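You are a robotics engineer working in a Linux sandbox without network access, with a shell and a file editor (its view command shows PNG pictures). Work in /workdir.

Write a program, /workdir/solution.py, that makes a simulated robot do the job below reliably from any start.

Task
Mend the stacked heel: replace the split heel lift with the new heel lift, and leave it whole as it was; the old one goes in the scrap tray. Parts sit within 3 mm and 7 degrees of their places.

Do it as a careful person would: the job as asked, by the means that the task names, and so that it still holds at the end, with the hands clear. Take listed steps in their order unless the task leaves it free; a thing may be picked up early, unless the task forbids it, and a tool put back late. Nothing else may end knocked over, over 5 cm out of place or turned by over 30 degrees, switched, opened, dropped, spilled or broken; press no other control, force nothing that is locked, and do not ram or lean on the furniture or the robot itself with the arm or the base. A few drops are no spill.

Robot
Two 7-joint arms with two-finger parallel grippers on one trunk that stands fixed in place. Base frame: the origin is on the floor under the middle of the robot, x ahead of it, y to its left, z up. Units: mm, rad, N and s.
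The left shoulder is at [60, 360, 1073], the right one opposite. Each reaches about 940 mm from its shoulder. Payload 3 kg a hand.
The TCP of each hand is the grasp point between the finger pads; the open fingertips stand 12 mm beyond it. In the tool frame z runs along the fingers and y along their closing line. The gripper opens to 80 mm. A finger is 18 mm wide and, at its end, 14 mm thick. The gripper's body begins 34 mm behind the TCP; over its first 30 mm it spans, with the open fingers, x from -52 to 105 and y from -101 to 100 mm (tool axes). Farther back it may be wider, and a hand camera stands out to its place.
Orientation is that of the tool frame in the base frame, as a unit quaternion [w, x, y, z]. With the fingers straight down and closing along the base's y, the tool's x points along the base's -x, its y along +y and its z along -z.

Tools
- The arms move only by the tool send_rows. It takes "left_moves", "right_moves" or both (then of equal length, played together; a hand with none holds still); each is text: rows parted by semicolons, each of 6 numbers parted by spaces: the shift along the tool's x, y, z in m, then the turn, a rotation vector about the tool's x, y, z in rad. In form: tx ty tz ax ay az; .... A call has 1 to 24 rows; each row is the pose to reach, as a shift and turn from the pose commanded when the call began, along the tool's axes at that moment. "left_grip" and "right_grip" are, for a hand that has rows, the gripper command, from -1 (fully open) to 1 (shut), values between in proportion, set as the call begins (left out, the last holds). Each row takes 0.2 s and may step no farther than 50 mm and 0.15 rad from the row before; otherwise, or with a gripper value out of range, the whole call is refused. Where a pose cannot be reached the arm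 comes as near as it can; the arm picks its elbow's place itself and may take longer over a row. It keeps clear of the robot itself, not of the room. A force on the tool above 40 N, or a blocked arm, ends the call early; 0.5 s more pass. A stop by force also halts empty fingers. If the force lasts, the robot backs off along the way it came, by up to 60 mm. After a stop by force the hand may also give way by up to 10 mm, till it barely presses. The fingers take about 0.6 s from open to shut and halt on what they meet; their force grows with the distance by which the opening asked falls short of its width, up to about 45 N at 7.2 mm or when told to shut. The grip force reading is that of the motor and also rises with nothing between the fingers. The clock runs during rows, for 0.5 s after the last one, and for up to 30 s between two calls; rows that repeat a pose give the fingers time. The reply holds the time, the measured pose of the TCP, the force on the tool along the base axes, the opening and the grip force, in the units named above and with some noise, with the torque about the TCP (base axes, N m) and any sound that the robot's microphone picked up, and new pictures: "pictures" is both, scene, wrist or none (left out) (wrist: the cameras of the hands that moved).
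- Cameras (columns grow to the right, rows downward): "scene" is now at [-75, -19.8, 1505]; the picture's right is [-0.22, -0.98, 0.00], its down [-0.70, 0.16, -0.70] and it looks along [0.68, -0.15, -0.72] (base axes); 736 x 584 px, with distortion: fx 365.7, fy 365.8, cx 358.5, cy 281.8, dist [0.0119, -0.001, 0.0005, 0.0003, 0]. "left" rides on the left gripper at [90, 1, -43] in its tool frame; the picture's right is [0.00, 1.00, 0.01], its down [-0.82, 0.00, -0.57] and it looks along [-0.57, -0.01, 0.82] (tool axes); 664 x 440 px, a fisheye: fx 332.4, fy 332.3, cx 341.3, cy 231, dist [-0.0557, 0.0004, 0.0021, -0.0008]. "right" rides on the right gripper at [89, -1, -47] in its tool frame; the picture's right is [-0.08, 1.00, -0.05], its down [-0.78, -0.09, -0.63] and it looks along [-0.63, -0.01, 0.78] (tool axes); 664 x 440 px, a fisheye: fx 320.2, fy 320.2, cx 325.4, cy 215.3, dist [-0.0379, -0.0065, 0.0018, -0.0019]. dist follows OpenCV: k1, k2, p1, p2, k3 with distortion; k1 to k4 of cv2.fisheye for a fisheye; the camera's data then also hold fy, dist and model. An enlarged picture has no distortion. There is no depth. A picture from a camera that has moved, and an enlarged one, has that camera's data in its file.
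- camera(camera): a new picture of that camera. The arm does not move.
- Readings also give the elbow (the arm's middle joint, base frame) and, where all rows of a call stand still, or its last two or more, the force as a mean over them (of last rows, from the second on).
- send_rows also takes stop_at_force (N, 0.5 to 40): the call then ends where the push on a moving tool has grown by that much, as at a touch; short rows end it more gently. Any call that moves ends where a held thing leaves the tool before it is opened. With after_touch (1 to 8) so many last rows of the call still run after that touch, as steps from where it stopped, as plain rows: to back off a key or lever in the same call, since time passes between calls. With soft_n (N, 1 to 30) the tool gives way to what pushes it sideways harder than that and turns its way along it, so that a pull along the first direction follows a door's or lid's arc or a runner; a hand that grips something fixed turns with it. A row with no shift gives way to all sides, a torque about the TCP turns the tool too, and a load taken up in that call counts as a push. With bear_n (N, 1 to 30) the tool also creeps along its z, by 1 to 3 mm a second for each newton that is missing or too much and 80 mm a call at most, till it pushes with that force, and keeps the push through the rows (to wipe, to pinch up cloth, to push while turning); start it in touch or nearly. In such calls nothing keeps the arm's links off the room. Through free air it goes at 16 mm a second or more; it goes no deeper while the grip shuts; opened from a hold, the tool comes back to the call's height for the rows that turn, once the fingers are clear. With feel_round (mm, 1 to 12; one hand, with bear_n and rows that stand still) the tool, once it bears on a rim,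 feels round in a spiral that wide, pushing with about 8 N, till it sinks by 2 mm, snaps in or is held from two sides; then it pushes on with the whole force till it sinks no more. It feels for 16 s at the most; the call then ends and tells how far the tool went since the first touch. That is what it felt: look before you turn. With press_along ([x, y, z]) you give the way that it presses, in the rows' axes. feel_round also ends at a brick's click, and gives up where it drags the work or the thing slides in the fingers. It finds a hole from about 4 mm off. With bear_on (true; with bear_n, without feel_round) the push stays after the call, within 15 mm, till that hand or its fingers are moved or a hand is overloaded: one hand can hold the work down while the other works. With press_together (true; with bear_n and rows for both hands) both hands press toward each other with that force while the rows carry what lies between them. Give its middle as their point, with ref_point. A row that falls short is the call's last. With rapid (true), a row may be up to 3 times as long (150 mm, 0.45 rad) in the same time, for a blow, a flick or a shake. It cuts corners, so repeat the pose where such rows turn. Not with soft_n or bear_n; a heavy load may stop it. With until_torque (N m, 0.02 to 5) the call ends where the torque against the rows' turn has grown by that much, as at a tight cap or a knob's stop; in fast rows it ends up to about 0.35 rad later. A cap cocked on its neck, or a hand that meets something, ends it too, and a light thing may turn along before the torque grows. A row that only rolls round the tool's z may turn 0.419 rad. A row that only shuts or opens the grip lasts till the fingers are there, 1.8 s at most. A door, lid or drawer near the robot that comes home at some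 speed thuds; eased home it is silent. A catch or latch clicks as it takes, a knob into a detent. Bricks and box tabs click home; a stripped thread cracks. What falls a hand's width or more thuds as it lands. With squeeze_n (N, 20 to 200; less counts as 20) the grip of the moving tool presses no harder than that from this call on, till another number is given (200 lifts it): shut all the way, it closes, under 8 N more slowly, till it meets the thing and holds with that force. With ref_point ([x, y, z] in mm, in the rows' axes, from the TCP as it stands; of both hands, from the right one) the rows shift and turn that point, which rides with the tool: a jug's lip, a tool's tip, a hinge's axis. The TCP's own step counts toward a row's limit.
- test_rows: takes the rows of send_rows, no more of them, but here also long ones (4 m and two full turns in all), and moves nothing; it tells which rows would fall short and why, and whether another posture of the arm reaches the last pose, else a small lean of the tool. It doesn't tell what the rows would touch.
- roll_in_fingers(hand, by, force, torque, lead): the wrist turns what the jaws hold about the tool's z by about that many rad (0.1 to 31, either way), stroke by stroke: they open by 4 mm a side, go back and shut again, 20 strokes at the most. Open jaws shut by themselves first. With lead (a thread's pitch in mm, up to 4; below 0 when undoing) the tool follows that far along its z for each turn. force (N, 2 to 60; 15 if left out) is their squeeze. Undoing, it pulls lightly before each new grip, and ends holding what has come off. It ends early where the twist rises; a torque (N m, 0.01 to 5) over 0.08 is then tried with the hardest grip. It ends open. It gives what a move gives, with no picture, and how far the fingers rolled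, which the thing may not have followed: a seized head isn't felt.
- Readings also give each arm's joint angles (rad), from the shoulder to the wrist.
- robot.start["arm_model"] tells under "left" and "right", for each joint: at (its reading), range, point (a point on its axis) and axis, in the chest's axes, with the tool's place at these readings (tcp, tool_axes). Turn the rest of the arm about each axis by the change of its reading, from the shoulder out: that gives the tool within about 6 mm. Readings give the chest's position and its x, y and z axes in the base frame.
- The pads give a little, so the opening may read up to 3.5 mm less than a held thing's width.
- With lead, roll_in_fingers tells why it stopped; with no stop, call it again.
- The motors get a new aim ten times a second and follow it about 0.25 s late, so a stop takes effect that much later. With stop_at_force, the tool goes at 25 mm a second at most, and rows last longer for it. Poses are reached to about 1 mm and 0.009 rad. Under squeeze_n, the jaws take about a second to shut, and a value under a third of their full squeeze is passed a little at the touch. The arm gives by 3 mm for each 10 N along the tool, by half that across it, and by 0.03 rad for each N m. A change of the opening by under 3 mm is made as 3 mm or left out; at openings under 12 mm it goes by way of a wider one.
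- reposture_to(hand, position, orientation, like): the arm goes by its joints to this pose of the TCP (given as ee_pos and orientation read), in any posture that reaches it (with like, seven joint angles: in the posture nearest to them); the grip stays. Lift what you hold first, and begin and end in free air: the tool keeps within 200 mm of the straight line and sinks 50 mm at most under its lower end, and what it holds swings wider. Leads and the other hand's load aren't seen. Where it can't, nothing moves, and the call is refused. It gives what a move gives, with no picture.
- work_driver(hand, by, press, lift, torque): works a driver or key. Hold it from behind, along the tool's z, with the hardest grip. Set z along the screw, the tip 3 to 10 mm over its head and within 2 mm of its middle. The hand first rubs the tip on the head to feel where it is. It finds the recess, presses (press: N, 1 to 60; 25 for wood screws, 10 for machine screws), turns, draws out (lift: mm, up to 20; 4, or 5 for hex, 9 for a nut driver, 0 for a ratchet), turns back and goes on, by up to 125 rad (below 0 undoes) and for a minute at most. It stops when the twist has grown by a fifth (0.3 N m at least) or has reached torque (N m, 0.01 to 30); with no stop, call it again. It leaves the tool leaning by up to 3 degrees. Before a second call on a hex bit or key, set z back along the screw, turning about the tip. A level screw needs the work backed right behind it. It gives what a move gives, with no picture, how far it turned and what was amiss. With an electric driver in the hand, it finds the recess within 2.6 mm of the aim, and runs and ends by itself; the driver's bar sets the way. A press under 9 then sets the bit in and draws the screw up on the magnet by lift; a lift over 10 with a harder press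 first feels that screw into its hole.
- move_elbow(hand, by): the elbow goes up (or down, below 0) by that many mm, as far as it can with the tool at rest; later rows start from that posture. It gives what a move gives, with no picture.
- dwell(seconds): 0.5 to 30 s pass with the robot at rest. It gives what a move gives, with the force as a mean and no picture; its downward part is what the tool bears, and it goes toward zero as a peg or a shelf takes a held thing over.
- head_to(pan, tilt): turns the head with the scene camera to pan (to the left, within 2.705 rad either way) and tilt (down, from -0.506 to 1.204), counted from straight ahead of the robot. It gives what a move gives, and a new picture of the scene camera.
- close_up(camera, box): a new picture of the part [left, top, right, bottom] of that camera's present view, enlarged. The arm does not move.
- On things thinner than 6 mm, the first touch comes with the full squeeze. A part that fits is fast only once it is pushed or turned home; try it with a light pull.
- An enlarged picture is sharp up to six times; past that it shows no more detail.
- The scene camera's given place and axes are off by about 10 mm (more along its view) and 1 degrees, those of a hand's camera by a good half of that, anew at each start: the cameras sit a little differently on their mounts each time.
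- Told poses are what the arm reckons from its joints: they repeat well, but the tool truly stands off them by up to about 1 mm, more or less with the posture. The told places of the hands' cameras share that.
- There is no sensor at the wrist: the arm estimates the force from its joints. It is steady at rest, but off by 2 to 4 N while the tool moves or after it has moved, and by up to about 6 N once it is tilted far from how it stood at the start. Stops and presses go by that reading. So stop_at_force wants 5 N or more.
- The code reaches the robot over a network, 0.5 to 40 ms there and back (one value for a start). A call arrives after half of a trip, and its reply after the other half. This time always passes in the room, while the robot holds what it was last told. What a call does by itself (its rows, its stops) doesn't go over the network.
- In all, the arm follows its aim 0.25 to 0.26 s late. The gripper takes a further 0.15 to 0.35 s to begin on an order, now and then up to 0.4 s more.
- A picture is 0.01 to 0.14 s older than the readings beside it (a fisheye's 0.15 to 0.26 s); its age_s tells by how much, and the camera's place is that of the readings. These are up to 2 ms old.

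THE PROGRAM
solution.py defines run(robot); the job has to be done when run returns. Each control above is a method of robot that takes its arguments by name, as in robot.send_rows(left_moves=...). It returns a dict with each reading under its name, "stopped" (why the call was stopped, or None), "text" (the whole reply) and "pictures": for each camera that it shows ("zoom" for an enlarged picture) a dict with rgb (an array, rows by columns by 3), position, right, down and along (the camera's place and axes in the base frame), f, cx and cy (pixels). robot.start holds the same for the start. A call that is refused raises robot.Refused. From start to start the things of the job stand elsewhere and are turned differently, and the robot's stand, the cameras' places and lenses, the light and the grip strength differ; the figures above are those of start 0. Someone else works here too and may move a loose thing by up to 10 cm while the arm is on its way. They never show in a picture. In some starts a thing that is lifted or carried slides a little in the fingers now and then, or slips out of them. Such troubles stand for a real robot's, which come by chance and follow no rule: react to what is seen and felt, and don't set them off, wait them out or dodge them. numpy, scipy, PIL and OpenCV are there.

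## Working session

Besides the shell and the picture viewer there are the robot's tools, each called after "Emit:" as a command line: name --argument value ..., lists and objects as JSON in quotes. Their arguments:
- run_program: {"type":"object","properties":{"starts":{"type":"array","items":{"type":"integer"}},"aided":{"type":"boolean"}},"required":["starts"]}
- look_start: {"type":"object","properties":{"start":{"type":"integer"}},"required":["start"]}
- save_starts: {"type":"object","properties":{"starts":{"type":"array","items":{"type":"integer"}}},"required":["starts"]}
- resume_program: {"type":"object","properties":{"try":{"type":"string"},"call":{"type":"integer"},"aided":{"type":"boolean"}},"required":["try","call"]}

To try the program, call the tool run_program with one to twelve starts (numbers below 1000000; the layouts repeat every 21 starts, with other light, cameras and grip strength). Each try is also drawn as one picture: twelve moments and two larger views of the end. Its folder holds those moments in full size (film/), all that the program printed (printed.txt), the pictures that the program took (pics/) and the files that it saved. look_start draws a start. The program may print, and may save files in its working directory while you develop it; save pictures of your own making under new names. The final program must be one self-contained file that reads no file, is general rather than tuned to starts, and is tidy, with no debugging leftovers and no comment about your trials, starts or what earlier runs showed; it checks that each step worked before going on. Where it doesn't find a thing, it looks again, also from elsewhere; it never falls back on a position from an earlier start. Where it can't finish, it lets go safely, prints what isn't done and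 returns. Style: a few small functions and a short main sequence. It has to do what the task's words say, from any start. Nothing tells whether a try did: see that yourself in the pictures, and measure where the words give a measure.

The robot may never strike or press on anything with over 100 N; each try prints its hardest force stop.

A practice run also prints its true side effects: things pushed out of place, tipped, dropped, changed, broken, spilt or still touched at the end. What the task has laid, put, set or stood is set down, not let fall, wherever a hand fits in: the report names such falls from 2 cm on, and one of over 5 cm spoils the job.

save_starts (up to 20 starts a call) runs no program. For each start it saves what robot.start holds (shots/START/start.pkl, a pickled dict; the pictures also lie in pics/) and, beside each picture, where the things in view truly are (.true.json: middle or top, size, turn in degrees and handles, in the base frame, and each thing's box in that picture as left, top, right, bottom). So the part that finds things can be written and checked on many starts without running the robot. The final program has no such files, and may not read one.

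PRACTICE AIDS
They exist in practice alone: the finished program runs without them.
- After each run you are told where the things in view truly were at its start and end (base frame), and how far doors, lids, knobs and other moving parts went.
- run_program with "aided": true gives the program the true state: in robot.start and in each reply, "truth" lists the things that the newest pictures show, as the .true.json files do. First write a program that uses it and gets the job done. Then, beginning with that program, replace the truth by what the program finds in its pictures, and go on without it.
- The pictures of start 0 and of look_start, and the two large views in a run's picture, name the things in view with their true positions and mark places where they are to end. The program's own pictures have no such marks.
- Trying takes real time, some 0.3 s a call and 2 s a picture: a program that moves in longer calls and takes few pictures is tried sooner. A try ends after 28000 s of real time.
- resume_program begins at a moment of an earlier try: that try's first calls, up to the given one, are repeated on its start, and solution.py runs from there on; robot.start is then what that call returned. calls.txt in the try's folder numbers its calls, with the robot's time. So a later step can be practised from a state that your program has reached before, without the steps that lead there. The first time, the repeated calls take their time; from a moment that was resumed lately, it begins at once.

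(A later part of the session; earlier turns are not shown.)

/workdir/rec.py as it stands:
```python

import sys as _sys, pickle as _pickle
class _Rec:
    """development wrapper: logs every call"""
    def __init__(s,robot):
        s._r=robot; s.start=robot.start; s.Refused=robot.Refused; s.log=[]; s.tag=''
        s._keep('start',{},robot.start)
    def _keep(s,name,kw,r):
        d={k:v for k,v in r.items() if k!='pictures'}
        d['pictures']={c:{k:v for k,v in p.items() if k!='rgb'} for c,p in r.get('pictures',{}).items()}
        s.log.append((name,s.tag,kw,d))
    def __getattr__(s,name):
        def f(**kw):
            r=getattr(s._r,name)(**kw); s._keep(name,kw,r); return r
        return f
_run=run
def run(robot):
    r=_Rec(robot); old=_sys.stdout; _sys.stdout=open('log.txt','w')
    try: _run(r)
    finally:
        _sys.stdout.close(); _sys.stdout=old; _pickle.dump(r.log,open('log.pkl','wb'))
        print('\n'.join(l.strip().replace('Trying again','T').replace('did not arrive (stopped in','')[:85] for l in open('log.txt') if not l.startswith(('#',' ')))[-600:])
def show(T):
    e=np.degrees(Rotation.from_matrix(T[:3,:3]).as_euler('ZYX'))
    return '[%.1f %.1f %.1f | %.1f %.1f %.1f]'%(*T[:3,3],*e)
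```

Emit:
run_program --starts '[3,5,7,14,15,17,18,4]' --aided true

```text
start 3: the program ran to its end; ended at 420 s after 200 calls; force stops 0; side effects: none; picture: runs/020_start3/film.png
truly, at the start (base frame, mm): heel lift middle [737.0, -279.0, 826.0], turned -92.0 degrees; new heel lift middle [701.0, 50.0, 736.0], turned -172.0 degrees; heel lift middle [737.0, -281.0, 846.0], turned -92.0 degrees; heel lift middle [737.0, -282.0, 856.0], turned -92.0 degrees; rubber heel tip middle [737.0, -283.0, 867.0], turned -92.0 degrees; split heel lift middle [737.0, -280.0, 836.0], turned -92.0 degrees; heel scrap top [623.0, -607.0, 720.0], turned -76.0 degrees; lift rest middle [709.0, 65.0, 724.0], turned -113.0 degrees; scrap tray middle [623.0, -607.0, 729.0], turned -76.0 degrees; scooter battery middle [836.0, -180.0, 768.0], turned -58.0 degrees
truly, at the end (base frame, mm): heel lift middle [737.0, -279.0, 826.0], turned -92.0 degrees; new heel lift middle [737.0, -280.0, 836.0], turned -92.0 degrees; heel lift middle [737.0, -281.0, 846.0], turned -93.0 degrees; heel lift middle [737.0, -282.0, 856.0], turned -92.0 degrees; rubber heel tip middle [737.0, -283.0, 867.0], turned -92.0 degrees; split heel lift middle [615.0, -608.0, 725.0], turned -16.0 degrees; heel scrap top [623.0, -607.0, 720.0], turned -76.0 degrees
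truly, parts that move: battery charger switch slides from 0 (shut) to 14 (open) mm: 0 at the start, 0 to 0 on the way, 0 at the end; cell charger lid turns from 0 (shut) to 105 (open) degrees: 96.7 at the start, 96.7 to 96.7 on the way, 96.7 at the end; bobble remover power slides from 0 (shut) to 14 (open) mm: -0 at the start, -0 to -0 on the way, -0 at the end
The heel is mended.

start 5: the program ran to its end; ended at 411 s after 198 calls; force stops 0; side effects: none; picture: runs/020_start5/film.png
truly, at the start (base frame, mm): heel lift middle [761.0, -314.0, 840.0], turned -90.0 degrees; new heel lift middle [697.0, 12.0, 749.0], turned 103.0 degrees; heel lift middle [761.0, -316.0, 860.0], turned -90.0 degrees; heel lift middle [761.0, -317.0, 869.0], turned -90.0 degrees; rubber heel tip middle [761.0, -318.0, 880.0], turned -90.0 degrees; split heel lift middle [761.0, -315.0, 850.0], turned -90.0 degrees; heel scrap top [713.0, -589.0, 734.0], turned -72.0 degrees; lift rest middle [711.0, 26.0, 737.0], turned -101.0 degrees; mobile phone middle [847.0, -17.0, 734.0], turned 22.0 degrees
truly, at the end (base frame, mm): heel lift middle [761.0, -314.0, 840.0], turned -90.0 degrees; new heel lift middle [761.0, -315.0, 850.0], turned -90.0 degrees; heel lift middle [761.0, -316.0, 860.0], turned -91.0 degrees; heel lift middle [761.0, -317.0, 869.0], turned -90.0 degrees; rubber heel tip middle [761.0, -318.0, 880.0], turned -90.0 degrees; split heel lift middle [705.0, -592.0, 739.0], turned 33.0 degrees; heel scrap top [713.0, -589.0, 734.0], turned -72.0 degrees
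truly, parts that move: battery charger switch slides from 0 (shut) to 14 (open) mm: 0 at the start, 0 to 0 on the way, 0 at the end; bobble remover power slides from 0 (shut) to 14 (open) mm: -0 at the start, -0 to -0 on the way, -0 at the end; cell charger lid turns from 0 (shut) to 105 (open) degrees: 101.4 at the start, 101.4 to 101.4 on the way, 101.4 at the end
The heel is mended.

start 7: the program ran to its end; ended at 451 s after 213 calls; force stops 1, the hardest at 40 N; side effects: none; picture: runs/020_start7/film.png
truly, at the start (base frame, mm): heel lift middle [662.0, -345.0, 823.0], turned -96.0 degrees; new heel lift middle [687.0, 23.0, 732.0], turned -143.0 degrees; heel lift middle [662.0, -347.0, 842.0], turned -96.0 degrees; heel lift middle [662.0, -348.0, 852.0], turned -96.0 degrees; rubber heel tip middle [662.0, -349.0, 863.0], turned -96.0 degrees; split heel lift middle [662.0, -346.0, 832.0], turned -96.0 degrees; heel scrap top [616.0, -579.0, 716.0], turned -74.0 degrees; lift rest middle [688.0, 24.0, 720.0], turned -143.0 degrees; mobile phone middle [778.0, -56.0, 716.0], turned -47.0 degrees; scrap tray middle [616.0, -579.0, 725.0], turned -74.0 degrees; coin middle [853.0, 33.0, 714.0], turned -102.0 degrees; rechargeable cell middle [709.0, -664.0, 738.0], turned -54.0 degrees; scooter battery middle [854.0, -250.0, 764.0], turned -81.0 degrees
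truly, at the end (base frame, mm): heel lift middle [662.0, -345.0, 823.0], turned -96.0 degrees; new heel lift middle [662.0, -346.0, 832.0], turned -96.0 degrees; heel lift middle [662.0, -346.0, 842.0], turned -96.0 degrees; heel lift middle [661.0, -348.0, 852.0], turned -97.0 degrees; rubber heel tip middle [662.0, -349.0, 863.0], turned -96.0 degrees; split heel lift middle [609.0, -598.0, 721.0], turned 61.0 degrees; heel scrap top [616.0, -579.0, 716.0], turned -74.0 degrees; scrap tray middle [616.0, -579.0, 725.0], turned -74.0 degrees
truly, parts that move: battery charger switch slides from 0 (shut) to 14 (open) mm: 0 at the start, 0 to 0 on the way, 0 at the end; cell charger lid turns from 0 (shut) to 105 (open) degrees: 98.1 at the start, 98.1 to 98.1 on the way, 98.1 at the end; cordless clothes steamer power slides from 0 (shut) to 14 (open) mm: 0 at the start, 0 to 0 on the way, 0 at the end; bobble remover power slides from 0 (shut) to 14 (open) mm: -0 at the start, -0 to -0 on the way, -0 at the end
T: the fingers missed the lift 3
The heel is mended.

start 14: the program ran to its end; ended at 458 s after 212 calls; force stops 0; side effects: none; picture: runs/020_start14/film.png
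truly, at the start (base frame, mm): heel lift middle [745.0, -246.0, 820.0], turned -87.0 degrees; new heel lift middle [636.0, 46.0, 730.0], turned -115.0 degrees; heel lift middle [746.0, -248.0, 840.0], turned -87.0 degrees; heel lift middle [746.0, -249.0, 850.0], turned -87.0 degrees; rubber heel tip middle [746.0, -250.0, 860.0], turned -87.0 degrees; split heel lift middle [746.0, -247.0, 830.0], turned -87.0 degrees; heel scrap top [669.0, -601.0, 714.0], turned -77.0 degrees; lift rest middle [636.0, 46.0, 717.0], turned -115.0 degrees; scooter battery middle [841.0, -152.0, 762.0], turned -72.0 degrees; mobile phone middle [826.0, 53.0, 714.0], turned 16.0 degrees; bobble remover power middle [976.0, 60.0, 787.0], slid to -0.0 (shut 0.0, open 14.0); steamer filler cap middle [1045.0, -18.0, 882.0], turned -54.0 degrees
truly, at the end (base frame, mm): heel lift middle [745.0, -246.0, 820.0], turned -87.0 degrees; new heel lift middle [746.0, -247.0, 830.0], turned -87.0 degrees; heel lift middle [746.0, -248.0, 840.0], turned -87.0 degrees; heel lift middle [746.0, -249.0, 850.0], turned -88.0 degrees; rubber heel tip middle [746.0, -250.0, 860.0], turned -87.0 degrees; split heel lift middle [671.0, -602.0, 719.0], turned 28.0 degrees; heel scrap top [669.0, -601.0, 714.0], turned -77.0 degrees
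truly, parts that move: bobble remover power slides from 0 (shut) to 14 (open) mm: -0 at the start, -0 to -0 on the way, -0 at the end; battery charger switch slides from 0 (shut) to 14 (open) mm: 0 at the start, 0 to 0 on the way, 0 at the end; cell charger lid turns from 0 (shut) to 105 (open) degrees: 105 at the start, 105 to 105 on the way, 105 at the end; cordless clothes steamer power slides from 0 (shut) to 14 (open) mm: 0 at the start, 0 to 0 on the way, 0 at the end
T: the right hand  row 5 (right hand): the held thing left the tool; the commanded po
T: the right hand did not get down to its goal
The heel is mended.

start 15: the program ran to its end; ended at 409 s after 198 calls; force stops 0; side effects: none; picture: runs/020_start15/film.png
truly, at the start (base frame, mm): heel lift middle [721.0, -268.0, 839.0], turned -85.0 degrees; new heel lift middle [699.0, -653.0, 748.0], turned -136.0 degrees; heel lift middle [721.0, -270.0, 859.0], turned -85.0 degrees; heel lift middle [721.0, -271.0, 869.0], turned -85.0 degrees; rubber heel tip middle [721.0, -272.0, 879.0], turned -85.0 degrees; split heel lift middle [721.0, -269.0, 849.0], turned -85.0 degrees; heel scrap top [656.0, 43.0, 733.0], turned -79.0 degrees; scrap tray middle [656.0, 43.0, 742.0], turned -79.0 degrees
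truly, at the end (base frame, mm): heel lift middle [721.0, -268.0, 839.0], turned -85.0 degrees; new heel lift middle [721.0, -269.0, 849.0], turned -85.0 degrees; heel lift middle [721.0, -271.0, 859.0], turned -85.0 degrees; heel lift middle [721.0, -272.0, 869.0], turned -85.0 degrees; rubber heel tip middle [721.0, -272.0, 879.0], turned -85.0 degrees; split heel lift middle [650.0, 42.0, 738.0], turned -4.0 degrees; heel scrap top [656.0, 43.0, 733.0], turned -79.0 degrees
truly, parts that move: bobble remover power slides from 0 (shut) to 14 (open) mm: -0 at the start, -0 to -0 on the way, -0 at the end; battery charger switch slides from 0 (shut) to 14 (open) mm: 0 at the start, 0 to 0 on the way, 0 at the end; cell charger lid turns from 0 (shut) to 105 (open) degrees: 97.1 at the start, 97.1 to 97.1 on the way, 97.1 at the end; cordless clothes steamer power slides from 0 (shut) to 14 (open) mm: 0 at the start, 0 to 0 on the way, 0 at the end
The heel is mended.

start 17: the program ran to its end; ended at 486 s after 233 calls; force stops 0; side effects: none; picture: runs/020_start17/film.png
truly, at the start (base frame, mm): heel lift middle [776.0, -305.0, 828.0], turned -85.0 degrees; new heel lift middle [640.0, 68.0, 737.0], turned -124.0 degrees; heel lift middle [776.0, -307.0, 847.0], turned -85.0 degrees; heel lift middle [776.0, -308.0, 857.0], turned -85.0 degrees; rubber heel tip middle [776.0, -309.0, 868.0], turned -85.0 degrees; split heel lift middle [776.0, -306.0, 838.0], turned -85.0 degrees; heel scrap top [802.0, -638.0, 722.0], turned -96.0 degrees; lift rest middle [650.0, 68.0, 725.0], turned -114.0 degrees
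truly, at the end (base frame, mm): heel lift middle [776.0, -305.0, 828.0], turned -85.0 degrees; new heel lift middle [776.0, -306.0, 838.0], turned -85.0 degrees; heel lift middle [776.0, -307.0, 847.0], turned -85.0 degrees; heel lift middle [777.0, -308.0, 857.0], turned -85.0 degrees; rubber heel tip middle [776.0, -309.0, 868.0], turned -85.0 degrees; split heel lift middle [781.0, -647.0, 727.0], turned 10.0 degrees; heel scrap top [802.0, -638.0, 722.0], turned -96.0 degrees
truly, parts that move: bobble remover power slides from 0 (shut) to 14 (open) mm: 0 at the start, 0 to 0 on the way, 0 at the end; battery charger switch slides from 0 (shut) to 14 (open) mm: 0 at the start, 0 to 0 on the way, 0 at the end; cell charger lid turns from 0 (shut) to 105 (open) degrees: 99.2 at the start, 99.2 to 99.2 on the way, 99.2 at the end
T: the right hand  row 11 (right hand): the held thing left the tool; the commanded p
T: the lift 3 does not lie as expected
The heel is mended.

start 18: the program ran to its end; ended at 498 s after 233 calls; force stops 0; side effects: none; picture: runs/020_start18/film.png
truly, at the start (base frame, mm): heel lift middle [674.0, -335.0, 834.0], turned -95.0 degrees; new heel lift middle [707.0, -35.0, 743.0], turned -119.0 degrees; heel lift middle [674.0, -337.0, 853.0], turned -95.0 degrees; heel lift middle [674.0, -338.0, 863.0], turned -95.0 degrees; rubber heel tip middle [674.0, -339.0, 874.0], turned -95.0 degrees; split heel lift middle [674.0, -336.0, 844.0], turned -95.0 degrees; heel scrap top [608.0, -590.0, 728.0], turned -112.0 degrees; lift rest middle [707.0, -35.0, 731.0], turned -119.0 degrees; scrap tray middle [608.0, -590.0, 737.0], turned -112.0 degrees; mobile phone middle [803.0, -85.0, 728.0],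 turned -38.0 degrees
truly, at the end (base frame, mm): heel lift middle [674.0, -335.0, 834.0], turned -95.0 degrees; new heel lift middle [674.0, -337.0, 844.0], turned -95.0 degrees; heel lift middle [674.0, -337.0, 853.0], turned -95.0 degrees; heel lift middle [674.0, -339.0, 863.0], turned -95.0 degrees; rubber heel tip middle [674.0, -339.0, 874.0], turned -96.0 degrees; split heel lift middle [598.0, -612.0, 733.0], turned 68.0 degrees; heel scrap top [608.0, -590.0, 728.0], turned -112.0 degrees; scrap tray middle [608.0, -590.0, 737.0], turned -112.0 degrees
truly, parts that move: battery charger switch slides from 0 (shut) to 14 (open) mm: 0 at the start, 0 to 0 on the way, 0 at the end; cell charger lid turns from 0 (shut) to 105 (open) degrees: 93.6 at the start, 93.6 to 93.6 on the way, 93.6 at the end; cordless clothes steamer power slides from 0 (shut) to 14 (open) mm: 0 at the start, 0 to 0 on the way, 0 at the end; bobble remover power slides from 0 (shut) to 14 (open) mm: -0 at the start, -0 to -0 on the way, -0 at the end
T: the right hand  row 4 (right hand): the held thing left the tool; the commanded po
The heel is mended.

start 4: the program ran to its end; ended at 446 s after 217 calls; force stops 0; side effects: none; picture: runs/020_start4/film.png
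truly, at the start (base frame, mm): heel lift middle [717.0, -310.0, 832.0], turned -88.0 degrees; new heel lift middle [706.0, -2.0, 742.0], turned -125.0 degrees; heel lift middle [717.0, -312.0, 852.0], turned -88.0 degrees; heel lift middle [717.0, -313.0, 862.0], turned -88.0 degrees; rubber heel tip middle [717.0, -314.0, 873.0], turned -88.0 degrees; split heel lift middle [717.0, -311.0, 842.0], turned -88.0 degrees; heel scrap top [661.0, -611.0, 726.0], turned -88.0 degrees; lift rest middle [706.0, -2.0, 730.0], turned -125.0 degrees; scooter battery middle [837.0, -219.0, 774.0], turned -125.0 degrees; mobile phone middle [841.0, 12.0, 726.0], turned -17.0 degrees; bobble remover power middle [951.0, 21.0, 799.0], slid to -0.0 (shut 0.0, open 14.0)
truly, at the end (base frame, mm): heel lift middle [717.0, -310.0, 832.0], turned -88.0 degrees; new heel lift middle [717.0, -311.0, 842.0], turned -87.0 degrees; heel lift middle [717.0, -312.0, 852.0], turned -87.0 degrees; heel lift middle [716.0, -313.0, 862.0], turned -87.0 degrees; rubber heel tip middle [717.0, -314.0, 873.0], turned -88.0 degrees; split heel lift middle [655.0, -613.0, 731.0], turned 17.0 degrees; heel scrap top [661.0, -611.0, 726.0], turned -88.0 degrees
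truly, parts that move: bobble remover power slides from 0 (shut) to 14 (open) mm: -0 at the start, -0 to -0 on the way, -0 at the end; battery charger switch slides from 0 (shut) to 14 (open) mm: 0 at the start, 0 to 0 on the way, 0 at the end; cell charger lid turns from 0 (shut) to 105 (open) degrees: 105 at the start, 105 to 105 on the way, 105 at the end
The heel is mended.
```

```bash
cd /workdir && for i in 1 2 3; do cp p$i.py keep_020_p$i.py; done && wc -l p1.py p2.py p3.py rec.py && cat build.sh && ls
```

```text
  392 p1.py
  232 p2.py
  647 p3.py
   25 rec.py
 1296 total
cat p1.py p2.py p3.py rec.py > solution.py; python3 -c "import solution"
b17.py
b18.py
build.sh
ctx.sh
data.py
dump.py
dv.py
e2.py
ed.py
exp1.py
harness.py
keep_012.py
keep_016_p1.py
keep_016_p2.py
keep_016_p3.py
keep_020_p1.py
keep_020_p2.py
keep_020_p3.py
lib0.py
mont.py
p1.py
p2.py
p3.py
pics
pics.py
rec.py
runs
shots
solution.py
start0
sumlog.py
t1.py
t10.py
t11.py
t12.py
t2.py
t3.py
t4.py
t5.py
t6.py
t7.py
t8.py
t9.py
v
```

```bash
cd /workdir && cat p1.py
```

```text
"""Mend a stacked heel: unstack it down to the split lift, scrap that one, and restack with the new lift.

Poses are 4 x 4 matrices in the base frame (mm). A layer's frame lies on its narrow face, midway between
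its two holes, with x toward the flat breast and z out of that face.
"""
from contextlib import suppress
from dataclasses import dataclass
from functools import cached_property
from itertools import product

import cv2
import numpy as np
from numpy.linalg import inv, norm
from scipy import ndimage
from scipy.optimize import least_squares
from scipy.spatial.transform import Rotation

# ---------------------------------------------------------------- geometry

THICK = 10.0
BREAST = 26.0
HOLE_X = 11.0
TIP_LEVEL = 4
HEEL_HEIGHT = 155.0
PINS_BELOW_TOP = 2.0
REST_HEIGHT = 14.0
TRAY = np.array([125.0, 105.0, 26.0])
TRAY_FLOOR = 4.0
FINGERTIP = 12.0
UP = np.array([0.0, 0.0, 1.0])


def pose(xyz=(0, 0, 0), yaw=0.0, pitch=0.0, roll=0.0):
    out = np.eye(4)
    out[:3, :3] = Rotation.from_euler("ZYX", [yaw, pitch, roll]).as_matrix()
    out[:3, 3] = xyz
    return out


def twist(steps):
    """Poses from shifts and rotation vectors (... x 6)."""
    steps = np.array(steps, float)
    out = np.tile(np.eye(4), steps.shape[:-1] + (1, 1))
    out[..., :3, :3] = Rotation.from_rotvec(steps[..., 3:]).as_matrix()
    out[..., :3, 3] = steps[..., :3]
    return out


def untwist(frame):
    return np.r_[frame[:3, 3], Rotation.from_matrix(frame[:3, :3]).as_rotvec()]


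def apply(frame, points):
    return points @ np.swapaxes(frame[..., :3, :3], -1, -2) + frame[..., None, :3, 3]


def yaw_of(frame):
    return np.arctan2(frame[1, 0], frame[0, 0])


def raised(frame, height):
    return pose(height * UP) @ frame


def close(first, second, shift, turn):
    step = untwist(inv(first) @ second)
    return norm(step[:3]) < shift and norm(step[3:]) < turn


def wrap(angle):
    return (angle + np.pi) % (2 * np.pi) - np.pi


def grid(*axes):
    return np.stack(np.meshgrid(*axes, indexing="ij"), -1).reshape(-1, len(axes)).astype(float)


def span(reach, step):
    return np.arange(-round(reach / step), round(reach / step) + 1) * step


def turned_over(place):
    """The frame on a layer's other face."""
    return place @ pose(-THICK * UP, roll=np.pi)


def upper_face(place):
    return place if place[2, 2] > 0 else turned_over(place)


def levelled(place):
    return pose(place[:3, 3], yaw_of(place), roll=np.pi * (place[2, 2] < 0))


# ---------------------------------------------------------------- edge models
# A model is an array of edge samples: point, tangent, and the normals of the two faces that meet there.

def edge(points, tangents, first, second):
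    return np.stack(np.broadcast_arrays(points, tangents, first, second), 1).astype(float)


def width(level):
    return 58.0 - 2.6 * level


def outline(level, z, face=None):
    """The heel's D-shaped section at this level."""
    radius = width(level) / 2
    centre = BREAST - (59.0 - 2.0 * level) + radius
    angles = np.radians(np.linspace(94, 266, 26))
    normals = [(np.cos(a), np.sin(a), 0) for a in angles]
    points = [(centre + (radius - 0.1) * x, (radius - 0.1) * y, z) for x, y, _ in normals]
    for side in (-1, 1):
        points += [(x, side * radius, z) for x in np.linspace(centre + 1, BREAST - 1.5, 10)]
        normals += [(0, side, 0)] * 10
    points += [(BREAST, y, z) for y in np.linspace(1.5 - radius, radius - 1.5, 18)]
    normals = np.array(normals + [(1, 0, 0)] * 18, float)
    wall = normals + np.outer(np.interp(normals[:, 0], [-1, 0, 1], [0.2, 0.13, 0]), UP)
    return edge(np.array(points), np.cross(UP, normals), wall, wall if face is None else face)


def holes(z, face):
    angles = np.linspace(0, 2 * np.pi, 12, endpoint=False)
    rays = np.c_[np.cos(angles), np.sin(angles), 0 * angles]
    return np.concatenate([edge(radius * rays + (x, 0, z) - depth * face, np.cross(UP, rays), face, face)
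                           for x in (-HOLE_X, HOLE_X) for radius, depth in ((3.8, 0), (2.8, 1))])


def ribs():
    halves = [18.5] * 5 + [16.5, 12.0]
    points = [(BREAST - 7 - 6 * k + side, half * part, 0.4)
              for k, half in enumerate(halves) for side in (-1, 1) for part in (-0.8, 0, 0.8)]
    ends = [(BREAST - 7 - 6 * k, half * side, 0.4) for k, half in enumerate(halves) for side in (-1, 1)]
    return np.concatenate([edge(np.array(points), (0, 1, 0), UP, UP), edge(np.array(ends), (1, 0, 0), UP, UP)])


def layer_model(level):
    marks = [ribs()] if level == TIP_LEVEL else [holes(0, UP), outline(level + 0.4, -THICK / 2)]
    return np.concatenate([outline(level + 1, 0, UP), outline(level, -THICK, -UP), holes(-THICK, -UP), *marks])


def stack_model(top):
    """The heel up to the layer `top`, in that layer's frame."""
    seams = [outline(level - 0.2 * (level % 1), THICK * (level - top - 1)) for level in np.arange(0.5, top, 0.5)]
    return np.concatenate([layer_model(top), *seams])


def tray_model():
    x, y = TRAY[:2] / 2
    return np.concatenate([edge(grid(span(x - 10, 4), (-y, y), [0]), (1, 0, 0), UP, UP),
                           edge(grid((-x, x), span(y - 10, 4), [0]), (0, 1, 0), UP, UP)])


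def visible(model, place, view):
    sight = (inv(place) @ view.camera)[:3, 3] - model[:, 0]
    facing = np.einsum("nkj,nj->nk", model[:, 2:], sight) / norm(sight, axis=1)[:, None]
    return model[facing.max(1) > 0.12]


# ---------------------------------------------------------------- pictures

DARK = 20.0


class View:
    """A picture with its camera; `fix` corrects the camera's told pose and `white` its colour cast."""

    def __init__(self, picture, fix=np.eye(4), white=1.0):
        self.picture, self.white = picture, white
        self.told = pose(picture["position"])
        axes = np.column_stack([picture[k] for k in ("right", "down", "along")])
        self.told[:3, :3] = Rotation.from_matrix(axes).as_matrix()
        self.camera = self.told @ fix
        self.size = np.array(picture["rgb"].shape[1::-1])

    @cached_property
    def tone(self):
        return np.log(cv2.GaussianBlur(np.asarray(self.picture["rgb"], np.float32), (0, 0), 0.7) + DARK)

    def project(self, points, camera=None):
        x, y, z = np.moveaxis(apply(inv(self.camera if camera is None else camera), points), -1, 0)
        lens, k = self.picture, self.picture.get("dist")
        if lens.get("model") == "fisheye":
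            radius = np.hypot(x, y) + 1e-9
            angle = np.arctan2(radius, z)
            scale = angle * np.polyval([*k[::-1], 1], np.minimum(angle, 1.3) ** 2) / radius
            x, y = x * scale, y * scale
        else:
            x, y = x / np.maximum(z, 1), y / np.maximum(z, 1)
        return np.stack([lens["f"] * x + lens["cx"], lens.get("fy", lens["f"]) * y + lens["cy"]], -1)

    def ray(self, pixel):
        lens = self.picture
        offset = np.subtract(pixel, (lens["cx"], lens["cy"])) / (lens["f"], lens.get("fy", lens["f"]))
        return self.camera[:3, :3] @ (*offset, 1)

    def pixels_per_mm(self, point):
        return self.picture["f"] / max(apply(inv(self.camera), point[None])[0, 2], 1)

    def inside(self, pixels):
        return ((pixels >= 2) & (pixels <= self.size - 3)).all(-1)

    def tones_at(self, points):
        return sample(self.tone, self.project(points))

    def warmth_at(self, points):
        """Red against blue, from -1 to 1, whatever the brightness."""
        rgb = (np.exp(self.tones_at(points)) - DARK) / self.white
        return (rgb[..., 0] - rgb[..., 2]) / (rgb.sum(-1) + DARK)

    def cast(self):
        """The usual colour of the picture's bright parts."""
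        rgb = self.picture["rgb"].reshape(-1, 3).astype(float)
        bright = rgb[rgb.min(1) >= np.percentile(rgb.min(1), 70)]
        return np.median(bright / bright.mean(1, keepdims=True), 0)

    def from_above(self, centre, reach, step):
        """The picture redrawn as a map of the level plane through `centre`."""
        ticks = span(reach, step)
        points = centre + np.stack([*np.meshgrid(ticks, -ticks), np.zeros((len(ticks),) * 2)], -1)
        pixels = self.project(points)
        rgb = np.asarray(self.picture["rgb"], np.float32)
        rgb = cv2.GaussianBlur(rgb, (0, 0), np.clip(0.4 * step * self.pixels_per_mm(centre), 0.3, 5))
        x, y, height = (self.camera[:3, 3] - points[0, 0]) / step
        return View(dict(rgb=sample(rgb, pixels) * self.inside(pixels)[..., None], position=self.camera[:3, 3],
                         right=(1, 0, 0), down=(0, -1, 0), along=-UP, f=height, cx=x, cy=-y)), points

    def edge_field(self, blur):
        """Each pixel's edge direction, as a doubled angle whose length levels off at 1."""
        gx, gy = (cv2.Sobel(self.tone, -1, *order, scale=1 / 8) for order in ((1, 0), (0, 1)))
        tensor = np.dstack([(gy * gy - gx * gx).sum(2), -2 * (gx * gy).sum(2), (gx * gx + gy * gy).sum(2)])
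        tensor = cv2.GaussianBlur(tensor, (0, 0), blur)
        strength = tensor[..., 2:]
        return tensor[..., :2] / (strength + 2 * np.percentile(strength[strength > 1e-9], 30) + 4e-5 / blur)


def sample(image, pixels):
    flat = np.clip(pixels, -9, 9999).astype(np.float32).reshape(-1, pixels.shape[-2], 2)
    parts = [cv2.remap(image, flat[k:k + 30000], None, cv2.INTER_LINEAR, borderMode=cv2.BORDER_REPLICATE)
             for k in range(0, len(flat), 30000)]
    return np.concatenate(parts).reshape(pixels.shape[:-1] + image.shape[2:])


# ---------------------------------------------------------------- fitting models to pictures

def drawn(view, model, places):
    """Pixels and unit directions of a model's edges."""
    pixels = view.project(apply(places, model[:, 0]))
    along = view.project(apply(places, model[:, 0] + 0.1 * model[:, 1])) - pixels
    return pixels, along / (norm(along, axis=-1, keepdims=True) + 1e-12)


def doubled(directions):
    x, y = np.moveaxis(directions, -1, 0)
    return np.stack([x * x - y * y, 2 * x * y], -1)


def candidates(view, model, centre, reach, count, step=1.5):
    """The best (score, pose) matches of a model's upper face on the level plane through `centre`."""
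    face = model[model[:, 3, 2] == 1]
    half = int(norm(face[:, 0], axis=1).max() / step) + 2
    plan, points = view.from_above(centre, reach + half * step, step)
    field = plan.edge_field(0.8).astype(np.float32)
    yaws, scores = np.radians(np.arange(0, 360, 5)), []
    for yaw in yaws:
        turned = face[:, :2] @ pose(yaw=yaw)[:2, :3].T * (1, -1)
        columns, rows = np.rint(turned[:, 0] / step + half).astype(int).T
        template = np.zeros((2 * half + 1, 2 * half + 1, 2), np.float32)
        np.add.at(template, (rows, columns), doubled(turned[:, 1]) / len(face))
        scores.append(cv2.matchTemplate(field, template, cv2.TM_CCORR))
    best, turn = np.max(scores, 0), np.argmax(scores, 0)
    peaks = sorted(zip(*np.nonzero(best == ndimage.maximum_filter(best, int(20 / step)))), key=lambda p: -best[p])
    return [(best[r, c], pose(points[r + half, c + half], yaws[turn[r, c]])) for r, c in peaks[:count]]


def best_places(view, model, places, blur, count=1):
    """Distinct ones of these similar poses at which the model's edges agree best with the picture."""
    middle = places[len(places) // 2]
    model = visible(model, middle, view)
    field = view.edge_field(max(blur * view.pixels_per_mm(middle[:3, 3]), 0.8))
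    scores = []
    for batch in np.array_split(places, len(places) // 2000 + 1):
        pixels, along = drawn(view, model, batch)
        scores.append(((sample(field, pixels) * doubled(along)).sum(-1) * view.inside(pixels)).mean(-1))
    ranked, best = places[np.argsort(-np.concatenate(scores))], []
    while len(ranked) and len(best) < count:
        best.append(ranked[0])
        marks = apply(ranked, model[::12, 0])
        ranked = ranked[norm(marks - marks[0], axis=-1).max(1) > 4 * blur]
    return best


def edge_matches(view, model, place, reach):
    """For each visible model point: the picture's edge next to it, the normal there (mm per pixel), the gap in mm."""
    model = visible(model, place, view)
    pixels, along = drawn(view, model, place)
    across = along[:, ::-1] * (1, -1)
    scale = view.pixels_per_mm(place[:3, 3])
    ticks = span(max(reach * scale, 1.5) + 3, 0.5)
    probes = pixels[:, None] + ticks[:, None] * across[:, None]
    profile = np.mean([sample(view.tone, probes + side * scale * along[:, None]) for side in span(0.5, 0.25)], 0)
    slope = np.sqrt(ndimage.gaussian_filter1d((np.gradient(profile, 0.5, axis=1) ** 2).sum(-1), 0.45 * scale, axis=1))
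    before, middle, after = slope[:, :-2], slope[:, 1:-1], slope[:, 2:]
    peak = (middle > before) & (middle >= after) & (middle > 0.004 + 1.5 * np.percentile(slope, 20))
    merit = peak * np.sqrt(middle) * np.exp(-0.5 * (ticks[1:-1] / max(0.6 * reach * scale, 1)) ** 2)
    at = np.arange(len(model)), merit.argmax(1)
    bend = np.minimum(before[at] - 2 * middle[at] + after[at], -1e-9)
    gap = ticks[1:-1][at[1]] + 0.25 * (before[at] - after[at]) / bend
    gap[~(peak[at] & view.inside(pixels))] = np.nan
    return model[:, 0], pixels + gap[:, None] * across, across / scale, gap / scale


def misfit(view, matches, place, camera=None):
    points, pixels, normals, gaps = matches
    return ((view.project(apply(place, points), camera) - pixels) * normals).sum(1)[np.isfinite(gaps)]


def support(view, model, place):
    """The share of the model's visible edges that the picture bears out."""
    gaps = edge_matches(view, model, place, 0.5)[3]
    return np.mean(np.abs(gaps) < max(0.3, 0.8 / view.pixels_per_mm(place[:3, 3])))


def refine(view, model, place, free=(0, 1, 2, 5)):
    """Fit the pose along these of its own six axes."""
    axes = np.eye(6)[list(free)] * (1, 1, 1, 0.03, 0.03, 0.03)
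    for reach in (2.0, 1.4, 1.0, 0.7, 0.5):
        matches = edge_matches(view, model, place, reach)
        step = least_squares(lambda x: np.r_[misfit(view, matches, place @ twist(x @ axes)), 0.01 * x],
                             np.zeros(len(free)), loss="cauchy", f_scale=reach / 4, max_nfev=12).x
        place = place @ twist(step @ axes)
    return place


def best_fit(view, model, guesses, free=(0, 1, 2, 5)):
    """(support, pose) of the best refined guess."""
    places = [refine(view, model, guess, free) for guess in guesses]
    return max(((support(view, model, place), place) for place in places), key=lambda fit: fit[0])


def fit_flat(view, model, centres, reach):
    """(support, pose) of a model that lies level near one of these points."""
    found = sorted((c for centre in centres for c in candidates(view, model, centre, reach, 1, 1.0)),
                   key=lambda c: -c[0])
    return best_fit(view, model, [place @ pose((x, 0, 0)) for _, place in found[:3] for x in (0, -6, 6)])


def fit_loose(view, model, place):
    """(support, pose) of a layer that lies about there: as expected if that fits, else leaning or upside down."""
    near = place @ twist(grid(span(4, 1), span(4, 1), span(2, 2), [0], [0], span(0.08, 0.04)))
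    fits = [best_fit(view, model, [place, *best_places(view, model, near, 0.5, 3)])]
    leans = twist(grid(span(4.5, 1.5), span(4.5, 1.5), [0], span(0.5, 0.125), span(0.5, 0.125), span(0.16, 0.08)))
    for face, doubt in ((place, 0.07), (turned_over(place), 0.12)):
        if max(fit for fit, _ in fits) < 0.78:
            fit, found = best_fit(view, model, best_places(view, model, face @ leans, 0.7, 6), range(6))
            fits.append((fit - doubt, found))
    print("#   fits", [round(f, 2) for f, _ in fits])
    return max(fits, key=lambda fit: fit[0])


def fit_camera(views, places, model, height):
    """The camera's correction and the thing's pose that reconcile several views of one level thing."""
    def unpack(x):
        return twist(x[:6] * (1, 1, 1, 0.01, 0.01, 0.01)), places[0] @ pose(x[6:9], 0.01 * x[9])

    def anchor(x):
        return np.r_[0.02 * x[:6], 30 * (unpack(x)[1][2, 3] - height)]

    def pose_errors(x):
        fix, place = unpack(x)
        errors = [untwist(inv(place) @ v.told @ fix @ inv(v.camera) @ p) for v, p in zip(views, places)]
        return np.r_[(np.array(errors) * (1, 1, 1, 10, 10, 50)).ravel(), anchor(x)]

    def edge_errors(x):
        fix, place = unpack(x)
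        return np.concatenate([*(misfit(v, m, place, v.told @ fix) for v, m in zip(views, matches)), anchor(x)])

    matches = [edge_matches(v, model, refine(v, model, p, range(6)), 0.5) for v, p in zip(views, places)]
    x = least_squares(pose_errors, np.zeros(10), loss="soft_l1").x
    x = least_squares(edge_errors, x, loss="soft_l1").x
    return *unpack(x), np.abs(pose_errors(x)[:-7]).max()


def crack_marks(view, heel):
    """For each lift, how dark the darkest upright mark is that crosses its side."""
    dips = []
    for level in np.arange(0.25, TIP_LEVEL, 0.5):
        side = np.sign((inv(heel) @ view.camera)[1, 3]) * width(level) / 2
        line = grid(np.arange(-9, BREAST - 2, 0.2), [side], [THICK * (level - TIP_LEVEL - 1)])
        light = view.tones_at(apply(heel, line)).mean(1)
        dips.append((ndimage.median_filter(light, 41, mode="nearest") - light).max())
    return np.reshape(dips, (-1, 2)).min(1)
```

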